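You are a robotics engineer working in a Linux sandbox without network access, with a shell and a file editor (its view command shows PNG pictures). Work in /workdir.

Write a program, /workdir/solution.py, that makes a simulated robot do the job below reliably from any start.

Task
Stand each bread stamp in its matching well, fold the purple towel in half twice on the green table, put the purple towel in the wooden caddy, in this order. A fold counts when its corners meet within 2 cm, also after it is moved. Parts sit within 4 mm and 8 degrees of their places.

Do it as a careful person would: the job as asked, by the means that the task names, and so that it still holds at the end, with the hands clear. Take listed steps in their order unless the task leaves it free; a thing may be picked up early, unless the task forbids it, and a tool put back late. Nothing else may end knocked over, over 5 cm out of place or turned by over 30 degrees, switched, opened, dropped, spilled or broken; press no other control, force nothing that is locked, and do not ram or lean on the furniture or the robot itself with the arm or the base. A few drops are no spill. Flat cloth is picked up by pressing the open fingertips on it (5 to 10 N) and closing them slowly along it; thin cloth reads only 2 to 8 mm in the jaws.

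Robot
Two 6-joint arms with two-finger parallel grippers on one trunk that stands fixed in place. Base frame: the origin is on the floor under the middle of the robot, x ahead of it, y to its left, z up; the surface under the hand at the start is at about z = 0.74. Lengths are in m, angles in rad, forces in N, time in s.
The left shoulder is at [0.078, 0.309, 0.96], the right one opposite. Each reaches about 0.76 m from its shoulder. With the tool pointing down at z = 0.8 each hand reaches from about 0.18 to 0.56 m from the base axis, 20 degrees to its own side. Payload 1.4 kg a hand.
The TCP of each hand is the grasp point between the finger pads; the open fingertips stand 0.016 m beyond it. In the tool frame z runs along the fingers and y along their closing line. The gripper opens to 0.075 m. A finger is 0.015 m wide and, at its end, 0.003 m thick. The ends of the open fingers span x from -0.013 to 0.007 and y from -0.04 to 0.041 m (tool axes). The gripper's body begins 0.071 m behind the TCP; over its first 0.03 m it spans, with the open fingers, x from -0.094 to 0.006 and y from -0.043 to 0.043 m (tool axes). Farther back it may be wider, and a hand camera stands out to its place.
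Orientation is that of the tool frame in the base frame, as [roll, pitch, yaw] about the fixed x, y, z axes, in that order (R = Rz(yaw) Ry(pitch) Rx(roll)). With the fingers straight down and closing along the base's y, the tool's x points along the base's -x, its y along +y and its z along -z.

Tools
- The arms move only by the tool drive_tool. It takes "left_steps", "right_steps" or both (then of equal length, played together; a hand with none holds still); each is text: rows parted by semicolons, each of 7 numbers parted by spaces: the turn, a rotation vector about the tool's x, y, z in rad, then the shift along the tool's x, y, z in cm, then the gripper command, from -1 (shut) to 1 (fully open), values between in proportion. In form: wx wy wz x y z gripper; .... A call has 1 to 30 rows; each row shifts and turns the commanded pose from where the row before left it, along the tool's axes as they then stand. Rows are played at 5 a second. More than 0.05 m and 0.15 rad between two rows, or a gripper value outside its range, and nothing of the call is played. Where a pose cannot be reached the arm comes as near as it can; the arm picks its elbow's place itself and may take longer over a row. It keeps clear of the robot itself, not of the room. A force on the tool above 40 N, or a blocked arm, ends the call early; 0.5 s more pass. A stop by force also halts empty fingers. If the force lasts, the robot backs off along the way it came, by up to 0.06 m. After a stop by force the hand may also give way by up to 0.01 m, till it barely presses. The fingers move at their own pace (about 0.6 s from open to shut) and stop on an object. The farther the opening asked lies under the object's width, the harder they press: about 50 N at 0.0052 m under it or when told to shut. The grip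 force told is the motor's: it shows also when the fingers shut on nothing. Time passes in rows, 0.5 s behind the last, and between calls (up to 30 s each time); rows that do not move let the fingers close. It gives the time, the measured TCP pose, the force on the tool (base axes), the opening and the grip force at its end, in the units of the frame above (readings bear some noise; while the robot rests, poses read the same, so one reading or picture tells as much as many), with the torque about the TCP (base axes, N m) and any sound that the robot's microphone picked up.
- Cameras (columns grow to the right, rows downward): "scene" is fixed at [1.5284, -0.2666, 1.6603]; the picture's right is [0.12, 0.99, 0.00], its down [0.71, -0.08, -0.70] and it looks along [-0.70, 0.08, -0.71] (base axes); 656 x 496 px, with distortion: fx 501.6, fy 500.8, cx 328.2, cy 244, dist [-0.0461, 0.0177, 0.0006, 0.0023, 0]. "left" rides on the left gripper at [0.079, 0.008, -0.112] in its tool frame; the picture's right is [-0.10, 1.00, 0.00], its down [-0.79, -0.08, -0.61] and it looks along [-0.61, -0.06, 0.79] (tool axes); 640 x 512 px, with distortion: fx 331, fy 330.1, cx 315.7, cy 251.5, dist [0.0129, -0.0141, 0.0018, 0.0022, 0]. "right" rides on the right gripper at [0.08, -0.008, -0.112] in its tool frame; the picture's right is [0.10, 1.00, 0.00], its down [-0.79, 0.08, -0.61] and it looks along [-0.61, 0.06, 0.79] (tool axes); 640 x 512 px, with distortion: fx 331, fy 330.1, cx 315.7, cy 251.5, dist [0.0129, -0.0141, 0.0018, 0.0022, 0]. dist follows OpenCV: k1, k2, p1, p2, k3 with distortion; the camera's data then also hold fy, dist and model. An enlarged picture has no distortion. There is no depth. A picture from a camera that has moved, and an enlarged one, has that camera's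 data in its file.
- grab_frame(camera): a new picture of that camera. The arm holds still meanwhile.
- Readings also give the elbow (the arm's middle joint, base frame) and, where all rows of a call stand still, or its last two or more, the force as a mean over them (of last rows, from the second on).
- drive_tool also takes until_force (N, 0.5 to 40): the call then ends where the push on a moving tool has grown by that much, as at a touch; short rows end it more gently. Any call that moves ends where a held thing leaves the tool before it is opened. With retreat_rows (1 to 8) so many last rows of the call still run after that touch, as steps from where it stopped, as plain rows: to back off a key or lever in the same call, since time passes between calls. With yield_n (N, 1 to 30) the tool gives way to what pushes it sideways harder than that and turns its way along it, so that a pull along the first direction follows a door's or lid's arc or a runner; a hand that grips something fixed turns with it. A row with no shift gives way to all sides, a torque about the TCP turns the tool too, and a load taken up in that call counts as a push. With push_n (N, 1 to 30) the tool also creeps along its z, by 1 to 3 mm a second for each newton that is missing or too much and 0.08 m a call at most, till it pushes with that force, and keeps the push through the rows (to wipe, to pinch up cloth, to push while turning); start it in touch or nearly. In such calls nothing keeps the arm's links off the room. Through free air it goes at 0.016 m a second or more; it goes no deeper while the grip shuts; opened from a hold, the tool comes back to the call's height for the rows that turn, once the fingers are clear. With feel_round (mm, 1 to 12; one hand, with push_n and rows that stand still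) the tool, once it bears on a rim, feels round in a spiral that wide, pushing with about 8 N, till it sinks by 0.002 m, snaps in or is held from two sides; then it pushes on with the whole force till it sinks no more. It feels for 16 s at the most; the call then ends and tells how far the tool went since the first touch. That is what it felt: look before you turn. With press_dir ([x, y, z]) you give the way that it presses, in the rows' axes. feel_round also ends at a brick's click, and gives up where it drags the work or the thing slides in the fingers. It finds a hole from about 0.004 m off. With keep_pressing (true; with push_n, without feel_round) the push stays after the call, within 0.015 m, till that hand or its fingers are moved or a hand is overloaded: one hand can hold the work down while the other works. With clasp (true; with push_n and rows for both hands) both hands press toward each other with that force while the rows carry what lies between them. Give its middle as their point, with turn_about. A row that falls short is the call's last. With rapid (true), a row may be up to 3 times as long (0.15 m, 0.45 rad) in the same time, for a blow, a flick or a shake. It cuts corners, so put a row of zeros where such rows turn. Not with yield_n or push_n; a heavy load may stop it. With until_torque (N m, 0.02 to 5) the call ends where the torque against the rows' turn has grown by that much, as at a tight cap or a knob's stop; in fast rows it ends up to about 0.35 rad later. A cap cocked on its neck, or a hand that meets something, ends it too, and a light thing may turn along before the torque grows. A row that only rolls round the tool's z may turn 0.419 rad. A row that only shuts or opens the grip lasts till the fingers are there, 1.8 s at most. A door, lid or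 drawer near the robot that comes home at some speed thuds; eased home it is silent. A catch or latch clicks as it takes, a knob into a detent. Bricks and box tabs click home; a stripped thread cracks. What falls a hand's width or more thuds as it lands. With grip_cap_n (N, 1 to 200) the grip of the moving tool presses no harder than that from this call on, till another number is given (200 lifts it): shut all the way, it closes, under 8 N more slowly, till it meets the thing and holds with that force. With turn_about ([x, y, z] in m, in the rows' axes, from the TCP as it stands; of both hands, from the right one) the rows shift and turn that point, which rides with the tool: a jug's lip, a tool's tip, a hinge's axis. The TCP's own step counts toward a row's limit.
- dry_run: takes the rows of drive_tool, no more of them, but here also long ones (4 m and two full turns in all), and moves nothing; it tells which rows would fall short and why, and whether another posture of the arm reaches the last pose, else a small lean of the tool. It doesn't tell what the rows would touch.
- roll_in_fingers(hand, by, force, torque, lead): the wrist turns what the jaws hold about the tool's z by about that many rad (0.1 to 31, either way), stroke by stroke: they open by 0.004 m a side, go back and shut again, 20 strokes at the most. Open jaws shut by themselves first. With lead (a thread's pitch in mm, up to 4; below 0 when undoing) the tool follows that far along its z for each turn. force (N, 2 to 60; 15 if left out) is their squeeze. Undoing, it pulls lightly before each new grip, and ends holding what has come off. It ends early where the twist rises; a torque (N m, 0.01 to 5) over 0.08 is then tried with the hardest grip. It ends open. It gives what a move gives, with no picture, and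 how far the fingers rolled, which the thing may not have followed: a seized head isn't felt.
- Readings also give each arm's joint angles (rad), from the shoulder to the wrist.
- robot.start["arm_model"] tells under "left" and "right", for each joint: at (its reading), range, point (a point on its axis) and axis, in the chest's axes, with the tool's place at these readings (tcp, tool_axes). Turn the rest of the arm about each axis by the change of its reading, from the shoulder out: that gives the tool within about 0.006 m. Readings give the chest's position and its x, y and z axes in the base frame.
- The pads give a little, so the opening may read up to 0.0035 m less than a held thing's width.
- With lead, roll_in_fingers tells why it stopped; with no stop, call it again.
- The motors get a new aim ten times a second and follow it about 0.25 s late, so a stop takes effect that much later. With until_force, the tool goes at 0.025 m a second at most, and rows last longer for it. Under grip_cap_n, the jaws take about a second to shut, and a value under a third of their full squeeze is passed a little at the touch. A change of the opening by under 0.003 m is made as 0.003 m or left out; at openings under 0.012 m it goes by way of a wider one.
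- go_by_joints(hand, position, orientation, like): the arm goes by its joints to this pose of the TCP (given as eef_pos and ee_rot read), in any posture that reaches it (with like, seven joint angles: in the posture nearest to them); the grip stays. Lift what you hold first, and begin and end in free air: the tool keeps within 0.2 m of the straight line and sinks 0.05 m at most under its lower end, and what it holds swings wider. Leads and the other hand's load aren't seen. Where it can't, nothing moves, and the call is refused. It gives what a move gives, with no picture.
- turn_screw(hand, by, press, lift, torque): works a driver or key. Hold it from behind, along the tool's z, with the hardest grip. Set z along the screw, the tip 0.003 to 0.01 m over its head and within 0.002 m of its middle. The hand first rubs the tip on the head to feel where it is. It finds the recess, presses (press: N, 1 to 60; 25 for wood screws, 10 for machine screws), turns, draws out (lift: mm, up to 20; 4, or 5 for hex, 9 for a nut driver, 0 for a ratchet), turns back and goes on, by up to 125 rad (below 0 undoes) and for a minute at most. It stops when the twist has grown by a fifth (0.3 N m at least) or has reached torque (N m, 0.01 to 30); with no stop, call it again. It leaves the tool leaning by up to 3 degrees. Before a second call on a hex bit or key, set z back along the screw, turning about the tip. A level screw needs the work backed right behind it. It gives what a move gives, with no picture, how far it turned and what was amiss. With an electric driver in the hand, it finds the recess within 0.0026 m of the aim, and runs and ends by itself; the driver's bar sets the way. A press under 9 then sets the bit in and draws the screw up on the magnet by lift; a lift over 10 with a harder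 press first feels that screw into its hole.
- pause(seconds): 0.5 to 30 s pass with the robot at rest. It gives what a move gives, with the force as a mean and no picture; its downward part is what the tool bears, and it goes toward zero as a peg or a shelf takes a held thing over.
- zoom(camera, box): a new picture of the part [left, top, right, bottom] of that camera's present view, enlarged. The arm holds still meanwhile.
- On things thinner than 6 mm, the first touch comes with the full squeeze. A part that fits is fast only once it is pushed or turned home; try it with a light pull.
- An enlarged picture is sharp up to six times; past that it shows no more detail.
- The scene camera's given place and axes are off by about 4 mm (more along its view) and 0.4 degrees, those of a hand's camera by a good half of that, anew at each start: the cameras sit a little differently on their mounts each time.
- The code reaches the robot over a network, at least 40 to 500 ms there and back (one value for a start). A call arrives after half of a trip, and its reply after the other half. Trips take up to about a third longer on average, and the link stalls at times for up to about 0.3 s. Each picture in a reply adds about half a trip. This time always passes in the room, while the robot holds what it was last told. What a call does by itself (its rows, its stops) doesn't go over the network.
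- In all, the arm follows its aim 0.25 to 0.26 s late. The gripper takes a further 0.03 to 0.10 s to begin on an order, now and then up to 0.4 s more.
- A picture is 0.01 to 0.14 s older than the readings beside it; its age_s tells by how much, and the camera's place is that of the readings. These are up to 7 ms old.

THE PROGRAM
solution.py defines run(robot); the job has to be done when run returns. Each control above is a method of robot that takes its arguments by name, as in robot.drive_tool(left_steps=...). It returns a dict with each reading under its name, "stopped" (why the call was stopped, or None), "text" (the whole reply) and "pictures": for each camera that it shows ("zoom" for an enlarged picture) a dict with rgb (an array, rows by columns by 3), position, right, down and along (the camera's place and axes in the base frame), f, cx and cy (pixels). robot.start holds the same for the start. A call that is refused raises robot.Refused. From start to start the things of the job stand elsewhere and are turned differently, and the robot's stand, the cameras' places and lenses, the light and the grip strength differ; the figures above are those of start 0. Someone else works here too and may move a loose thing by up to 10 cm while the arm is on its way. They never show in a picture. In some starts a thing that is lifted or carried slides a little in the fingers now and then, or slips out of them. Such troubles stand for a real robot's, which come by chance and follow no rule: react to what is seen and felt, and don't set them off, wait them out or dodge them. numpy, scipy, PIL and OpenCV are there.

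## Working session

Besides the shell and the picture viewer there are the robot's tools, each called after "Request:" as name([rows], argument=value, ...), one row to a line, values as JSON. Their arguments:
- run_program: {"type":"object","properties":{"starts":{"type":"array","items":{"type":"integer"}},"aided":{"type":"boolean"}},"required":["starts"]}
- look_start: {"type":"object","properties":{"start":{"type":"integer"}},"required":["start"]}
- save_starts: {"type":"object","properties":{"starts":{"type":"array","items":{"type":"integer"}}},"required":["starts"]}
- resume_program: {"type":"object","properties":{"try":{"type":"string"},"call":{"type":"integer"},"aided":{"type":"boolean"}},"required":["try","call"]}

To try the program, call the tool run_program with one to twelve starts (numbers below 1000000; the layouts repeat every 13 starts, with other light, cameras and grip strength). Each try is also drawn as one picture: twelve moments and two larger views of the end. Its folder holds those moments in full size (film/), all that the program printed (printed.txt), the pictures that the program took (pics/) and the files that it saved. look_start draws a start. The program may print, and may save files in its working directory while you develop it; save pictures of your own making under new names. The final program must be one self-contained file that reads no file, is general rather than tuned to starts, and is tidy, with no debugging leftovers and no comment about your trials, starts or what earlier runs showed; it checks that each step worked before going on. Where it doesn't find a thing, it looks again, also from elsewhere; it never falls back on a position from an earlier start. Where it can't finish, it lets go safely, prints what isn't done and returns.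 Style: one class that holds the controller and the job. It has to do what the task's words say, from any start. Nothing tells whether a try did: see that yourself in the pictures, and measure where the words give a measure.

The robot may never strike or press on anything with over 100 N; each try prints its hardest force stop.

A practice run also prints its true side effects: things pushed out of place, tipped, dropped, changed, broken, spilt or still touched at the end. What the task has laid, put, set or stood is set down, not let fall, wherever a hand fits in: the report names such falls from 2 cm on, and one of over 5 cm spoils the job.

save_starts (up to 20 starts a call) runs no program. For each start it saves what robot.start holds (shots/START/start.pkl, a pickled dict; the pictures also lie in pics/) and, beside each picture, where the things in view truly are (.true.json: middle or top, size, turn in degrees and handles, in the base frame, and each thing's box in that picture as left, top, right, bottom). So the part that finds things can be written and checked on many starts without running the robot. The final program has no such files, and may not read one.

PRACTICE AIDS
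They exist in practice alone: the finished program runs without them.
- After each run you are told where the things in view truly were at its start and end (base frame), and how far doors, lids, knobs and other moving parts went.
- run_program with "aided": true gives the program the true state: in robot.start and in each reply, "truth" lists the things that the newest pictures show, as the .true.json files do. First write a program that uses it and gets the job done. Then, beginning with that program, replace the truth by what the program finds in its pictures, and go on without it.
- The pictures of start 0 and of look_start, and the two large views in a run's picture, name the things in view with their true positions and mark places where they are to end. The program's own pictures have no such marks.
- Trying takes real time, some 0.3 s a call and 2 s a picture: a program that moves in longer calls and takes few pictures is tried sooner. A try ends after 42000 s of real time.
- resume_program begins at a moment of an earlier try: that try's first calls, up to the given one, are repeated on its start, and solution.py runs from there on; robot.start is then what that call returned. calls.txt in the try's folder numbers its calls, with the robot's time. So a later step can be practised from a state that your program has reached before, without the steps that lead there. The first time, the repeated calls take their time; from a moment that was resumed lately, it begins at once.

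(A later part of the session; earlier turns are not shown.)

```bash
cd /workdir; cat src/c_a_stamps.py src/c_b_stamps.py
```

```text
    # ---- planning the moves of the stamps

    def bodies(self, without=None):
        return [self.caddy, self.board] + [stamp for kind, stamp in self.stamps.items() if kind != without]

    def well(self, kind):
        return placed(self.caddy, WELLS[kind])

    def in_well(self, stamp):
        miss = stamp.t - self.well(stamp.kind)
        return np.hypot(*miss[:2]) < 0.008 and abs(miss[2]) < 0.008 and stamp.R[2, 2] > 0.985

    def pose_costs(self, positions, axes, opening, bodies):
        """How tight, in reach and in space, these poses of the left hand are, along with the ways to and from them."""
        shifts = 0 * Z, 0.03 * Z, 0.03 * backing(axes), HOVER * backing(axes)
        room, gap = np.min([self.room(LEFT, positions + shift, axes) for shift in shifts], 0), np.full(len(axes), 0.02)
        for shift in shifts:
            open_ = (room > 0.03) & (gap > 0.003)
            gap[open_] = np.minimum(gap[open_], hand_gaps((positions + shift)[open_], axes[open_], opening, bodies))
        return np.where((room > 0.03) & (gap > 0.003), 4 * (0.25 - room).clip(0) + 150 * (0.011 - gap).clip(0), np.inf)

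    def grasps(self, stamp):
        """The ways to take a stamp, cheapest first: of each sort, tilt and side the best. A firm one suits to stand it up."""
        way, stands = stamp.R[:, 2], stamp.R[2, 2] > 0.7
        angles = np.array(list(product(np.radians(np.arange(-35, 65, 3)), np.arange(36) * np.pi / 18)))
        level_axes = np.array([tool_axes(heading(way) + azimuth, tilt) for tilt, azimuth in angles])
        sorts = [(0, 0.066, 0, 0, 0.048, True)]  # cost, place along the stamp and along the fingers, roll about the stamp, opening, firm
        if not stands:
            wide = min(FULL_OPENING, 2 * HEAD_RADIUS[stamp.kind] + 0.02)
            sorts += [(0.3, 0.052, 0, 0, 0.048, True), (0.3, 0.066, 0, 0, 0.07, False), (1, 0.018, 0, 0, wide, False)]
            sorts += [(cost, along, 0.007, roll, wide, False) for cost, along in ((2, 0.018), (4, 0.011)) for roll in (0, 0.4, -0.4)]
        floor, found = stamp.t[2] + lowest_point(stamp.kind, way), []
        for cost, along, depth, roll, opening, firm in sorts:
            axes = (axes_along(way) if stands else turn(roll * way)) @ level_axes
            positions, skew = placed(stamp, along * Z) - axes @ [-0.003 + 0.7 * depth, 0, depth], abs(np.arcsin(axes[:, :, 1] @ way))
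            lowest = floor + 0.002 - 0.016 * axes[:, 2, 2] + abs(axes[:, 2, :2]) @ [0.008, opening / 2]
            positions[:, 2] = np.maximum(positions[:, 2], lowest)
            some = np.flatnonzero(skew < (0.01 if firm else 0.9 if along > 0.03 else 0.4))
            slant = np.arccos(-axes[some, :, 2] @ way) if firm and not stands else angles[some, 0]
            costs = cost + 2 * skew[some] + 0.8 * abs(slant - 0.35) + self.pose_costs(positions[some], axes[some], opening, self.bodies())
            costs += sum(1.0 * ((axes[some] * failed).sum((1, 2)) > 2.9) for failed in self.failed_grasps[stamp.kind])
            groups = angles[some, 0] + 10 * (not stands) * (np.cos(angles[some, 1]) > 0)
            for group in set(groups[costs < np.inf]):
                best = np.where(groups == group, costs, np.inf).argmin()
                found.append(Record(cost=costs[best], step=Step(positions[some[best]], axes[some[best]], opening), firm=firm, along=along))
        return sorted(found, key=lambda grasp: grasp.cost)

    def placings(self, stamp, step, goals, upright):
        """The cheapest ways to set a stamp, held as by this step, on one of the goals: standing, or else lying."""
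        way = stamp.R[:, 2]
        wanted = Z if upright else resting_way(stamp.kind, heading(way))
        spins = np.array([turn(angle * Z) for angle in np.arange(-18, 18) * np.pi / 18] * len(goals))
        turns, goals = spins @ axes_along(wanted) @ axes_along(way).T, np.repeat(goals, 36, 0)
        origins = goals - 0.046 * turns @ way * [1, 1, 0] - lowest_point(stamp.kind, wanted) * Z
        positions, axes = origins + turns @ (step.position - stamp.t), turns @ step.axes
        costs = self.pose_costs(positions, axes, step.opening, self.bodies(stamp.kind))
        costs += 0.15 * abs(self.joints(LEFT, positions, axes) - self.joints(LEFT, *step[:2])).max(1)
        if not upright:  # lying across the way from the shoulder, and not far from it, a stamp is easily stood up
            out = goals - flat(shoulder(LEFT))
            costs += 10 * abs(np.linalg.norm(out, axis=1) - 0.42) + abs((unit(out) * (turns @ way)).sum(1))
        return [Record(cost=costs[i], step=Step(positions[i], axes[i], 0.0), goal=goals[i], stamp=stamp_body(stamp.kind, turns[i] @ stamp.R, origins[i]))
                for i in np.argsort(costs)[:6] if costs[i] < np.inf]

    def free_spots(self, kind):
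        """Places on the table, left of the caddy, with room for a stamp and the hand."""
        spots = table_grid(self.table_corner + [0.22, TABLE_LENGTH - 0.25, 0], (0.15, 0.18), 0.03, 0).reshape(-1, 3)
        rings = spots[:, None] + np.array([reach * level(angle) + height * Z for reach in (0, 0.025, 0.05) for angle in range(6) for height in (0.008, 0.02)])
        spots = spots[gaps(rings, self.bodies(kind)).min(1) > 0.006]
        return spots[np.argsort(abs(np.linalg.norm(spots - flat(shoulder(LEFT)), axis=1) - 0.42))[:12]]

    def standing_move(self, stamp, goals):
        """The cheapest move that stands a stamp on one of the goals, or None."""
        best = None
        for grasp in self.grasps(stamp):
            if grasp.firm and (best is None or grasp.cost < best.cost):
                for placing in self.placings(stamp, grasp.step, goals, True)[:1]:
                    if best is None or grasp.cost + placing.cost < best.cost:
                        best = Record(cost=grasp.cost + placing.cost, stamp=stamp, grasp=grasp, goals=placing.goal[None], upright=True)
        return best

    def fetching_move(self, stamp, spots):
        """The move that lays a stamp where it can best be stood up, or None."""
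        choices = [(grasp.cost + placing.cost, grasp, placing) for grasp in self.grasps(stamp)[:8]
                   for placing in self.placings(stamp, grasp.step, spots, False)[:1]]
        for cost, grasp, placing in sorted(choices, key=lambda choice: choice[0]):
            return Record(cost=cost, stamp=stamp, grasp=grasp, goals=spots, upright=False)
        return None

    def move_for(self, stamp, stage):
        """A stamp's move into its well (stage 0), to stand on the table (1) or to lie within easy reach (2)."""
        goals = self.free_spots(stamp.kind) if stage else self.well(stamp.kind)[None]
        move = len(goals) and (self.fetching_move if stage == 2 else self.standing_move)(stamp, goals)
        if move:
            move.cost += 2 * stage - 0.15 * stamp.kind
        return move

    def next_move(self, stamps):
        """The best move among these stamps; the far wells come first, as nearer stamps would hide them."""
        moves = []
        for stage in range(3):
            if min([move.cost for move in moves], default=np.inf) > 2 * stage:
                moves += filter(None, [self.move_for(stamp, stage) for stamp in stamps if stage < 2 or stamp.R[2, 2] <= 0.7])
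        if not moves:
            raise Trouble("there is no way to take the " + " or the ".join(STAMP_NAMES[stamp.kind] for stamp in stamps) + " stamp")
        return min(moves, key=lambda move: move.cost)

    # ---- handling the stamps

    def follow_caddy(self, scene):
        """Follows the caddy, and the stamps in it, to where a view from the scene camera shows it; returns how far that is."""
        old, moved, seated = self.caddy, Record(**vars(self.caddy)), self.seated()
        shift, score = best_shift(scene, moved, 60, seated)
        if score > 1.2 * best_shift(scene, moved, 2, seated)[1]:
            moved.t = on_level(scene, project(scene, moved.t) + shift, TABLE_Z)
        fit = align_flat([scene], moved, others=seated)
        self.note(caddy_share=fit.share, moved=moved.t - self.caddy.t, shift=shift, score=score)
        if fit.share < 0.35:
            self.find_caddy()
        elif np.linalg.norm(moved.t - old.t) > 0.002:
            self.caddy = moved
        self.stamps.update({stamp.kind: self.in_its_well(stamp.kind) for stamp in seated})
        return np.linalg.norm(self.caddy.t - old.t)

    def in_its_well(self, kind):
        return stamp_body(kind, np.eye(3), self.well(kind))

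    def seated(self):
        return [stamp for stamp in self.stamps.values() if self.in_well(stamp)]

    def survey(self):
        """Finds the caddy, the board and every stamp, looking from more sides while one is missing."""
        middle, seated = placed(self.caddy, np.array([0.04, 0.17, 0.03])), [stamp.kind for stamp in self.seated()]
        views = [self.scene_view(middle, 0.78)]
        self.follow_caddy(views[0])
        self.stamps, self.board = {}, board_body(*find_rectangle(views[0], (BOARD, WHITE, WOOD), (0.16, 0.04), TABLE_Z + 0.01, [self.caddy]))
        align_flat(views, self.board, others=[self.caddy])

        def on_table(points):
            return (points[:, 0] > self.table_corner[0] - 0.02) & (abs(points - middle) < [0.38, 0.4, 1]).all(1)

        def beside_caddy(points):
            return on_table(points) & ~covers(self.caddy, points)

        for point, swerve, allowed, least in ((self.board.t - 0.04 * Y, 1.2, beside_caddy, 0.3), (self.well(WHITE), 1.2, on_table, 0.3),
                                              (middle, -0.6, on_table, 0.3), (self.board.t + 0.08 * Y, 0, on_table, 0.3), (middle, 0.4, on_table, 0.15)):
            views.append(self.look_at(LEFT, flat(point) + 0.03 * Z, 0.36, 0.4, swerve=swerve))
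            self.fix_view(views[-1], [self.in_its_well(kind) for kind in seated])
            for kind in (RED, BLUE, GREEN, WHITE, YELLOW):
                if kind not in self.stamps:
                    at_home = self.in_its_well(kind)
                    score = score_stamp(views, at_home, self.bodies(), (3, 2)) + 0.1 * (kind in seated)
                    stamp = find_stamp(views, kind, self.bodies(), allowed)
                    self.note(kind=kind, score=stamp.score, seated=score, off=at_home.t - self.well(kind))
                    if score > max(0.12, 0.5 * stamp.score) and self.in_well(at_home):
                        self.stamps[kind] = self.in_its_well(kind)
                    elif stamp.score > least:
                        let_rest(views, stamp, self.bodies())
                        self.stamps[kind] = stamp
            if len(self.stamps) == len(WELLS):
                break

    def fix_view(self, view, others=()):
        """Corrects the camera of a hand's picture by the caddy; returns whether that is seen well enough."""
        axes, origin = view.R, view.t
        fit = align_camera(view, self.caddy, 12, (0.015, 0.003), others)
        self.note(caddy=fit.share, count=fit.count, values=fit.values)
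        if fit.share < 0.4 or fit.count < 100:
            view.R, view.t = axes, origin
        return view.t is not origin

    def go(self, *steps, pace=0.035):
        self.lead({LEFT: steps}, pace)

    def settle(self, step, back, within):
        """Brings the tool to a step from a little way back, till it truly rests there.

        The soft joints stop short by their friction, but alike each time that they come the same way.
        """
        for tries in range(4):
            self.go(step._replace(position=step.position + back, rows=2), step, pace=0.015)
            (position, axes), goal = self.pose(LEFT), self.goal[LEFT]
            miss = (position - goal.position) * [1, 1, 0.4]
            if tries == 3 or np.linalg.norm(miss) + 0.05 * np.linalg.norm(turn_between(axes, goal.axes)) < within:
                return
            self.trim[LEFT] = self.trim[LEFT] + (0.9 - 0.15 * tries) * (self.joints(LEFT, *goal[:2]) - self.joints(LEFT, position, axes)).clip(-0.04, 0.04)

    def raised(self, step, rise, hand=LEFT):
        """The step moved up, and toward the shoulder as far as the arm's reach asks for."""
        inward = unit(flat(shoulder(hand)) - flat(step.position))
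        positions = step.position + rise * (Z + np.arange(0, 2, 0.1)[:, None] * inward)
        return step._replace(position=positions[(self.room(hand, positions, step.axes) > 0.02).argmax()])

    def travel(self, hand, end):
        """Leads a hand, with the stamp that it may hold, to a step by the lowest way that keeps clear."""
        self.trim[hand], start = np.zeros(6), self.goal[hand]
        end = end._replace(opening=start.opening if end.opening is None else end.opening, push=0.0)
        bodies, routes = self.bodies(self.held and self.held.kind), []
        for top in min(start.position[2], end.position[2]) + np.arange(0.01, 0.2, 0.02):
            up, down = (self.raised(step, max(0, top - step.position[2]), hand) for step in (start, end))
            corners = [start, up, *self.sweep(hand, up, down), end]
            poses = [between(*pair, part) for pair in zip(corners, corners[1:]) for part in np.linspace(0, 1, 7)[1:]]
            positions, axes = np.array([pose.position for pose in poses]), np.array([pose.axes for pose in poses])
            gap = hand_gaps(positions, axes, end.opening if self.held is None else self.width(hand), bodies)
            if self.held:
                gap = np.minimum(gap, gaps(positions[:, None] + stamp_points(self.held) @ axes.transpose(0, 2, 1), bodies).min(1))
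            away = np.minimum(*(np.linalg.norm(positions - step.position, axis=1) for step in (start, end)))
            lack = (np.minimum(0.014, 0.3 * away) - gap).max() + 10 * max(0, -self.room(hand, positions, axes).min())
            routes.append((max(lack, 0) + 0.001 * top, corners))
            if lack <= 0:
                break
        self.note(routes=len(routes), lack=lack)
        self.lead({hand: min(routes, key=lambda route: route[0])[1][1:]}, 0.028 if self.held else 0.04)

    def see_held(self, view):
        """Notes how the stamp sits in the hand, if a picture shows that well enough; returns it as it hangs in the room."""
        pose, others, fits = self.pose(LEFT), self.bodies(self.held.kind), []
        for swing, slide in product((0, 0.2, -0.2, 0.45, -0.45), (0, 0.008, -0.008, 0.017)):
            stamp = carried(self.held, HAND, (pose[0], pose[1] @ turn(swing * Y)))
            stamp.t = stamp.t - slide * stamp.R[:, 2]
            fit = align_stamp([view], stamp, others, (10, 5, 3, 2), 0.002, 0.1)
            fits.append((fit.share * (fit.count > 25) - 0.1 * abs(swing) - 3 * abs(slide), stamp))
            if fits[0][0] > 0.4:
                break
        stamp = max([(0.2, carried(self.held, HAND, pose)), *fits], key=lambda fit: fit[0])[1]
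        self.note(held=max(fit[0] for fit in fits), first=fits[0][0], count=fit.count)
        if self.width(LEFT) < 0.012:
            raise Trouble(f"the {STAMP_NAMES[stamp.kind]} stamp has left the hand")
        self.held = carried(stamp, pose, HAND)
        return stamp

    def take(self, stamp, grasp):
        """Looks at a stamp from close by, grips it where it is now and lifts it."""
        step, others, failed = grasp.step, self.bodies(stamp.kind), self.failed_grasps[stamp.kind]
        failed.append(step.axes)
        self.travel(LEFT, step._replace(position=step.position + HOVER * backing(step.axes)))
        view, seen = self.hand_view(LEFT), stamp_body(stamp.kind, stamp.R, stamp.t)
        seen.t = seen.t + view.R[:, :2] @ best_shift(view, seen, 20, others)[0] / view.K[0, 0] * np.linalg.norm(seen.t - view.t)
        fit = align_stamp([view], seen, others, (6, 4, 2), 0.002, [0.01, 0.01, 0.05])
        self.note(seen=fit.share, count=fit.count, shift=seen.t - stamp.t, way=seen.R[:, 2])
        if fit.share < 0.35 / len(failed) or seen.R[:, 2] @ stamp.R[:, 2] < 0.97:
            raise Trouble(f"the {STAMP_NAMES[stamp.kind]} stamp is not where it was")
        self.stamps[stamp.kind] = seen
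        spin = turn(np.cross(stamp.R[:, 2], seen.R[:, 2]))
        position, axes = seen.t + spin @ (step.position - stamp.t), spin @ step.axes
        self.settle(Step(position + 0.012 * backing(axes), axes), 0.03 * backing(axes), 0.003)
        self.go(Step(position - 0.002 * Z))
        self.held = carried(seen, self.pose(LEFT), HAND)
        self.held.t[1] -= placed(self.held, grasp.along * Z)[1]
        self.go(Step(opening=0.0), Step(rows=1))
        if self.width(LEFT) < 0.012:
            self.held = None
            raise Trouble(f"the fingers missed the {STAMP_NAMES[stamp.kind]} stamp")
        self.trim[LEFT] = np.zeros(6)
        self.go(self.raised(self.goal[LEFT], 0.035), pace=0.018)
        failed.pop()

    def put(self, goals, upright, opening):
        """Carries the stamp over one of the goals, aims it there by the hand's picture and sets it down."""
        stamp = self.see_held(self.hand_view(LEFT)) if upright else carried(self.held, HAND, self.pose(LEFT))
        placings = self.placings(stamp, Step(*self.pose(LEFT), opening), goals, upright)
        if not placings:
            raise Trouble(f"the {STAMP_NAMES[stamp.kind]} stamp sits badly in the hand")
        step, goal, into_well = placings[0].step, placings[0].goal, covers(self.caddy, placings[0].goal)
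        rise = 0.023 if into_well else 0.008
        self.travel(LEFT, self.raised(step, rise + 0.012))
        for _ in range(5):
            position, axes = self.pose(LEFT)
            if upright:
                view, up = self.hand_view(LEFT), Z
                stamp = self.see_held(view)
                if into_well:
                    goal, up = self.see_well(view, stamp)
                spin = turn(np.cross(stamp.R[:, 2], up))
                step = Step(goal + spin @ (position - stamp.t), spin @ axes)
                self.note(fix=step.position + rise * Z - position, spin=turn_between(axes, step.axes))
            self.settle(step._replace(position=step.position + rise * Z), 0.02 * Z, 0.0013 if into_well else 0.004)
            if np.linalg.norm(turn_between(axes, step.axes)) < 0.12:
                self.go(Step(step.position + 0.004 * Z), Step(step.position - 0.004 * Z), pace=0.008)
                self.note(over=self.pose(LEFT)[0] - step.position)
                if self.pose(LEFT)[0][2] < step.position[2] + 0.007:
                    return self.release(opening)
                self.go(self.raised(step, rise + 0.015))
        raise Trouble(f"the {STAMP_NAMES[stamp.kind]} stamp does not go down at its place")

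    def see_well(self, view, stamp):
        """The bottom of a stamp's well and the way up from it, as seen from the hand that holds the stamp."""
        fixed = Record(**vars(view))
        if not self.fix_view(fixed, [stamp, *self.bodies(stamp.kind)[1:]]):
            raise Trouble("the caddy is not where it was")
        caddy = carried(self.caddy, (fixed.t, fixed.R), (view.t, view.R))
        return placed(caddy, WELLS[stamp.kind]), caddy.R[:, 2]

    def release(self, opening):
        """Lets go of the stamp, backs off and checks that it stays as it was set."""
        stamp, (position, axes) = carried(self.held, HAND, self.pose(LEFT)), self.goal[LEFT][:2]
        kind, into_well = stamp.kind, np.linalg.norm(stamp.t - self.well(stamp.kind)) < 0.015
        self.stamps[kind], self.held = self.in_its_well(kind) if into_well else stamp, None
        self.go(Step(opening=opening), Step(position + 0.03 * backing(axes)), Step(position + HOVER * backing(axes)), pace=0.018)
        view, stamp, others = self.hand_view(LEFT), Record(**vars(self.stamps[kind])), self.bodies(kind)
        if into_well:
            self.fix_view(view, self.bodies()[1:])
        fit = align_stamp([view], stamp, others, (10, 5, 3, 2), 0.002, 0.05)
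        self.note(left=fit.share, count=fit.count, values=fit.values, well=stamp.t - self.well(kind))
        if fit.share < 0.35 or into_well and not self.in_well(stamp):
            raise Trouble(f"the {STAMP_NAMES[kind]} stamp did not stay as it was set")
        if not into_well:
            let_rest([view], stamp, others)
            self.stamps[kind] = stamp

    def set_stamp_down(self):
        """Puts a stamp that the left hand may still hold on the table, if need be right where it is."""
        for upright in (True, False):
            if self.held and self.width(LEFT) > 0.012:
                with suppress(Trouble):
                    self.put(self.free_spots(self.held.kind), upright, 0.06)
        if self.held and self.width(LEFT) > 0.012:
            height = stamp_points(carried(self.held, HAND, self.pose(LEFT)))[:, 2].min() - TABLE_Z
            with suppress(Trouble):
                self.drive({LEFT: [Step(self.goal[LEFT].position - height * Z)]}, until_force=8)
        self.held = None

    def clear_hand(self, hand):
        """Opens a hand as far as it takes to let go, and lifts it clear."""
        self.trim[hand], step = np.zeros(6), self.goal[hand]
        steps = [Step(opening=max(step.opening, min(FULL_OPENING, self.width(hand) + 0.018)))]
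        if step.position[2] < TABLE_Z + 0.12:
            step = self.raised(step._replace(position=step.position - 0.025 * step.axes[:, 2], opening=None, push=0.0), 0.025, hand)
            steps += [step, self.raised(step, max(0, TABLE_Z + 0.19 - step.position[2]), hand)]
        with suppress(Trouble):
            self.drive({hand: steps}, 0.025)

    def stand_stamps(self):
        """Brings every stamp into its well, and looks at all of them again after a mishap and at the end."""
        for _ in range(4):
            try:
                self.survey()
                if len(self.seated()) == len(WELLS):
                    return self.park(LEFT)
                for _ in range(12):
                    waiting = [stamp for stamp in self.stamps.values() if not self.in_well(stamp)]
                    if waiting:
                        move = self.next_move(waiting)
                        self.take(move.stamp, move.grasp)
                        self.put(move.goals, move.upright, move.grasp.step.opening)
            except Trouble as trouble:
                print(f"Looking again: {trouble}.")
            self.set_stamp_down()
            self.clear_hand(LEFT)
        raise Trouble("not every stamp stands in its well")
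```

```bash
cd /workdir; cat src/dev_tail.py src/e90.py src/build.sh src/release.py
```

```text
import builtins, os, pickle, time
np.set_printoptions(precision=4, suppress=True, linewidth=170)
def log(*a):
    with open('log.txt', 'a') as f: builtins.print(*a, file=f)
def things(r): return {t['name'] + ('_top' if 'top' in t else ''): t for t in r.get('truth', [])}
def start_no(): return int(os.getcwd().split('start')[-1].split('_')[0])
class Spy:
    def __init__(s, robot): s.r = robot; s.start = robot.start; s.Refused = robot.Refused; s.truth = things(robot.start); s.n = 0; s.pics = []
    def __getattr__(s, name):
        def call(**kw):
            r = getattr(s.r, name)(**kw); s.n += 1; s.truth.update(things(r)); s.last = r
            x = [l for l in r['text'].split('\n') if not l.startswith(('left_', 'right_', 'chest', 'clock', 'left joints', 'right joints'))]
            if any(x) and name == "drive_tool": log('  TEXT', s.n, ' '.join(x)[:300])
            if 'out of reach' in r['text']: log('  ROWS', {k: str(v)[:300] for k, v in kw.items()}, r['text'])
            return r
        return call
class Dev(Job):
    def __init__(s, robot):
        super().__init__(Spy(robot))
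    def drive(s, *a, **k):
        r = super().drive(*a, **k)
        if s.overview is not None: s.save()
        return r
    def show(s, *hands, tag=''):
        for h in hands:
            p, R = s.pose(h); g, G = s.goal[h][:2]
            dq = joints_of(h, *s.read_pose(h))[0] - joints_of(h, *s.aim[h])[0]
            log(tag, '#%d' % s.robot.n, h[0], 't', s.reading['clock'], p, 'err', ((p - g) * 1000).round(1), np.degrees(G @ turn_between(G, R)).round(1), 'dq', (dq * 1000).round(), 'F', s.reading[h + '_force'], 'w', s.width(h), s.reading[h + '_grip_force'])
    def towel(s, tag=''):
        t = s.robot.truth['purple towel']
        C = np.array(t['own_corners']); D = np.linalg.norm(C[:, None] - C[None], axis=2)
        u = unit((np.array(t['centre']) - C.mean(0)) * [1, 1, 0]); a = turn(-0.62 * Z) @ u; rel = (C[:0:-1] - C[0]) @ np.array([a, -np.cross(a, Z), Z]).T
        if D.max() < 0.09: log('TOWEL', tag, '#%d' % s.robot.n, 'at', C[0].round(3), 'loop,closed,up', *(rel * 1000).round().astype(int), 'max', round(D.max() * 1000), 'top', t['top_z'], 'open', t['lies_open'])
        else: log('TOWEL', tag, '#%d' % s.robot.n, C.round(3).tolist(), '1-0, 2-3', *((C[[1, 2]] - C[[0, 3]]) * 1000).round().astype(int), 'top', t['top_z'], 'open', t['lies_open'])
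        return C
    def save(s, name='state.pkl'):
        pickle.dump({k: v for k, v in s.__dict__.items() if k not in ('robot', 'reading', 'fit_log') and not k.startswith('overview')} | dict(goal={h: tuple(g) for h, g in s.goal.items()}, overview=Record(K=s.overview.K, R=s.overview.R, t=s.overview.t, image=np.zeros((*s.overview.image.shape[:2], 0)))), open('%03d_' % s.robot.n + name, 'wb'))
    def load(s, f):
        d = pickle.load(open(f, 'rb')); s.__dict__.update(d)
        s.goal = {h: Step(*g) for h, g in d['goal'].items()}; s.overview.image = np.zeros((496, 656, 0))
    def z(s, p, w=0.6, tag=''):
        s.scene_view(np.array(p, float), w); return s.towel(tag)

def dry(j, plans):
    aim, goal = dict(j.aim), dict(j.goal)
    k = {h + '_steps': ';'.join(j.row_to(h, s._replace(opening=0.0)) for s in plans[h]) for h in plans}
    j.aim, j.goal = aim, goal
    return j.robot.dry_run(**k)
Dev.note = lambda s, **k: log('  note', '#%d' % s.robot.n, ' '.join(f'{a} {np.round(b, 4)}' for a, b in k.items()))
def _peek(s, p, tag, w=0.4):
    s.z(p, w, tag); log('    widths', s.width(LEFT), s.width(RIGHT))
Dev.peek = _peek
def _find_folded(s, *a, **k):
    P = Job.find_folded(s, *a, **k); s.towel('seen'); s.save(); return P
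Dev.find_folded = _find_folded
def _bodies(s, without=None): return Job.bodies(s, without) + getattr(s, 'virtual', [])
Dev.bodies = _bodies
def fake_stamps(s):
    s.stamps = {}; s.virtual = [s.in_its_well(k) for k in range(5)]; s.board = board_body(s.caddy.R, placed(s.caddy, np.array([0.02, 0.21, 0])))
def _find_towel(s):
    T = Job.find_towel(s); C = s.towel('flat'); log('   found', T.middle, C.mean(0), heading(T.across), T.whole); return T
Dev.find_towel = _find_towel
def _calibrate(s):
    Job.calibrate(s); s.off = s.caddy.t - s.robot.truth['wooden caddy']['centre']; s.off[2] = 0; s.save()
    log('CAL off', s.off, 'yaw', heading(s.caddy.R[:, 0]), 'corner', s.table_corner, 'chi', (s.fit_log.fun[39:] ** 2).mean().round(2), len(s.fit_log.fun), *[(s.error[h] * 1000).round().astype(int) for h in SIDE])
Dev.calibrate = _calibrate
def true_mid(s, kind):
    t = s.robot.truth.get(STAMP_NAMES[kind] + ' bread stamp')
    return (np.array(t['centre']) + s.off, t['tilt']) if t else (np.zeros(3), None)
def report(s, tag, stamp):
    c, tilt = true_mid(s, stamp.kind)
    log('   ', tag, '#%d' % s.robot.n, 't', s.reading['clock'], 'kind', stamp.kind, 'est-true', ((placed(stamp, 0.046 * Z) - c) * 1000).round(1), 'tilt', round(np.degrees(np.arccos(min(1, stamp.R[2, 2]))), 1), tilt, 'true-well', ((c - 0.046 * Z - s.well(stamp.kind)) * 1000).round(1), 'w', s.width(LEFT))
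def keep(s, view, tag):
    v = Record(**{k: x for k, x in vars(view).items() if k not in ('chance', 'image')}, rgb=np.uint8(view.image.clip(0, 255).round()))
    pickle.dump(dict(view=v, truth=dict(s.robot.truth), off=getattr(s, 'off', None), caddy=s.caddy, board=s.board, stamps=s.stamps, held=s.held, pose=s.pose(LEFT), corner=s.table_corner), open('%03d_%s.view' % (s.robot.n, tag), 'wb'))
    return view
Dev.hand_view = lambda s, hand: keep(s, Job.hand_view(s, hand), hand)
Dev.scene_view = lambda s, *a: keep(s, Job.scene_view(s, *a), 'scene')
def _survey(s):
    Job.survey(s); b = s.robot.truth['stamp board']
    log('SURVEY board', ((s.board.t - b['centre'] - s.off) * 1000).round(1), np.degrees(heading(s.board.R[:, 0])).round(1), b['yaw'] - 90)
    for st in s.stamps.values(): report(s, 'found', st)
    s.save()
Dev.survey = _survey
def _see_held(s, view, *a):
    st = Job.see_held(s, view, *a); report(s, 'held', st); return st
Dev.see_held = _see_held
def desc(A):
    az = heading(A[:, 1]) - np.pi / 2; return 'az %d tilt %d' % ((np.degrees(az) + 180) % 360 - 180, np.degrees(np.arctan2(A[:, 2] @ level(az), -A[2, 2])))
def _take(s, stamp, grasp):
    log('TAKE #%d' % s.robot.n, stamp.kind, 'cost %.2f' % grasp.cost, grasp.along, desc(grasp.step.axes), 'real %d' % (time.time() - T0)); Job.take(s, stamp, grasp)
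Dev.take = _take
def _release(s, opening):
    k = s.held.kind; log('    release', desc(s.goal[LEFT].axes))
    try: Job.release(s, opening)
    finally:
        if k in s.stamps: report(s, 'SET', s.stamps[k])
    s.save()
Dev.release = _release
T0 = time.time()
def print(*a): log('PRINT', *a); builtins.print(*a)
def _settle(s, *a, **k):
    n = s.robot.n; Job.settle(s, *a, **k); log('    settle', s.robot.n - n, ((s.pose(LEFT)[0] - s.goal[LEFT].position) * 1000).round(1))
Dev.settle = _settle
Dev.peek_hand = lambda s, tag: s.hand_view(LEFT) if getattr(s, 'verbose', 0) else None
def _raw(j, tag, p):
    if not getattr(j, 'verbose', 0): return
    h = min(SIDE, key=j.width); j.scene_view(np.array(p, float) + 0.08 * Y, 0.5); t = j.robot.truth['purple towel']; C = np.array(t['own_corners'])
    log(tag, '#%d' % j.robot.n, 'tip', ((j.tip(h) - j.off) * 1000).round(), *(C * 1000).round().astype(int), 'top', t['top_z'], 'w', j.width(h))
Dev.raw = _raw
P = dict(gap=0.048, out=0.01, at=0.072, rise=0.004, push=4, stages=3)
def next_trial():
    import json
    L = open('/workdir/trials.txt').read().strip().split('\n')
    open('/workdir/trials.txt', 'w').write('\n'.join(L[1:]) + '\n')
    P.update(eval('dict(' + L[0] + ')')); log('TRIAL', L[0])
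def resumed(robot):
    j = Dev(robot); n = start_no()
    j.load('/workdir/runs/' + open('/workdir/points.txt').read().split('\n%d ' % n)[1].split()[0] + '_state.pkl')
    return j
def _attempt(s, step):
    log('=====', step.__name__, s.robot.n, 't', s.reading['clock'], 'real', round(time.time() - T0))
    if s.overview is not None: s.save()
    return Job.attempt(s, step)
Dev.attempt = _attempt
P['d'] = (0, 0)
def _peek_both(s, spots):
    if not getattr(s, 'verbose', 0): return
    C = np.array(s.flat_corners) + s.off; a = unit((C[0] - C[1]) * [1, 1, 0]); m = (C[0] + C[1]) / 2
    log('RES pinch', [round(1000 * (spots[h] - m) @ a, 1) for h in SIDE], [round(1000 * (s.tip(h) - m) @ a, 1) for h in SIDE], [round(1000 * (s.tip(h) - m) @ np.cross(a, Z), 1) for h in SIDE], [s.width(h) for h in SIDE])
    for h in SIDE: s.hand_view(h)
Dev.peek = _peek_both
def _find_towel2(s):
    T = _find_towel(s); s.flat_corners = s.robot.truth['purple towel']['own_corners']; return T
Dev.find_towel = _find_towel2
class Lite(Job):
    def __init__(s, robot): super().__init__(Spy(robot))
    save, load, note = Dev.save, Dev.load, Dev.note
    def drive(s, *a, **k):
        r = super().drive(*a, **k)
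        if s.overview is not None: s.save()
        return r
    def raw(s, *a, **k): pass
    peek = raw
    show = Dev.show
    def attempt(s, step):
        log('=====', step.__name__, s.robot.n, 't', s.reading['clock'], 'real', round(time.time() - T0)); return super().attempt(step)
    def hand_view(s, hand): return keep(s, super().hand_view(hand), hand)
    def scene_view(s, *a): return keep(s, super().scene_view(*a), 'scene')
    def take(s, stamp, grasp):
        log('TAKE #%d' % s.robot.n, stamp.kind, 'cost %.2f' % grasp.cost, grasp.along, desc(grasp.step.axes)); super().take(stamp, grasp)
    def calibrate(s):
        super().calibrate(); log('CAL', s.caddy.t, heading(s.caddy.R[:, 0]), s.table_corner, 'chi', (s.fit_log.fun[39:] ** 2).mean().round(2))
def run(robot):
    j = Lite(robot); j.run(); log('real', time.time() - T0)
#!/bin/sh
# build.sh experiment.py
cd /workdir/src; cat a_head.py a_stamps.py a_clear.py b_job.py $(ls c_*.py 2>/dev/null) dev_tail.py x_cloth.py "$1" > ../solution.py; python -c "import ast;ast.parse(open('../solution.py').read())"
"""Builds the final solution.py: the sources without the development lines."""
import re, ast, glob, os
os.chdir('/workdir/src')
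text = ''.join(open(f).read() for f in ['a_head.py', 'a_stamps.py', 'a_clear.py', 'b_job.py'] + sorted(glob.glob('c_*.py')))
lines = [l for l in text.split('\n') if not re.match(r'\s*self\.(note|show|raw|peek)\(|\s*self\.fit_log', l)]
text = '\n'.join(lines).rstrip('\n') + '\n\n\ndef run(robot):\n    Job(robot).run()\n'
ast.parse(text)
assert not re.search(r"\bP\[|\.note\(|\.raw\(|\.show\(|log\(\'", text)
open('../solution.py', 'w').write(text)
print(len(text.split('\n')), 'lines')
```

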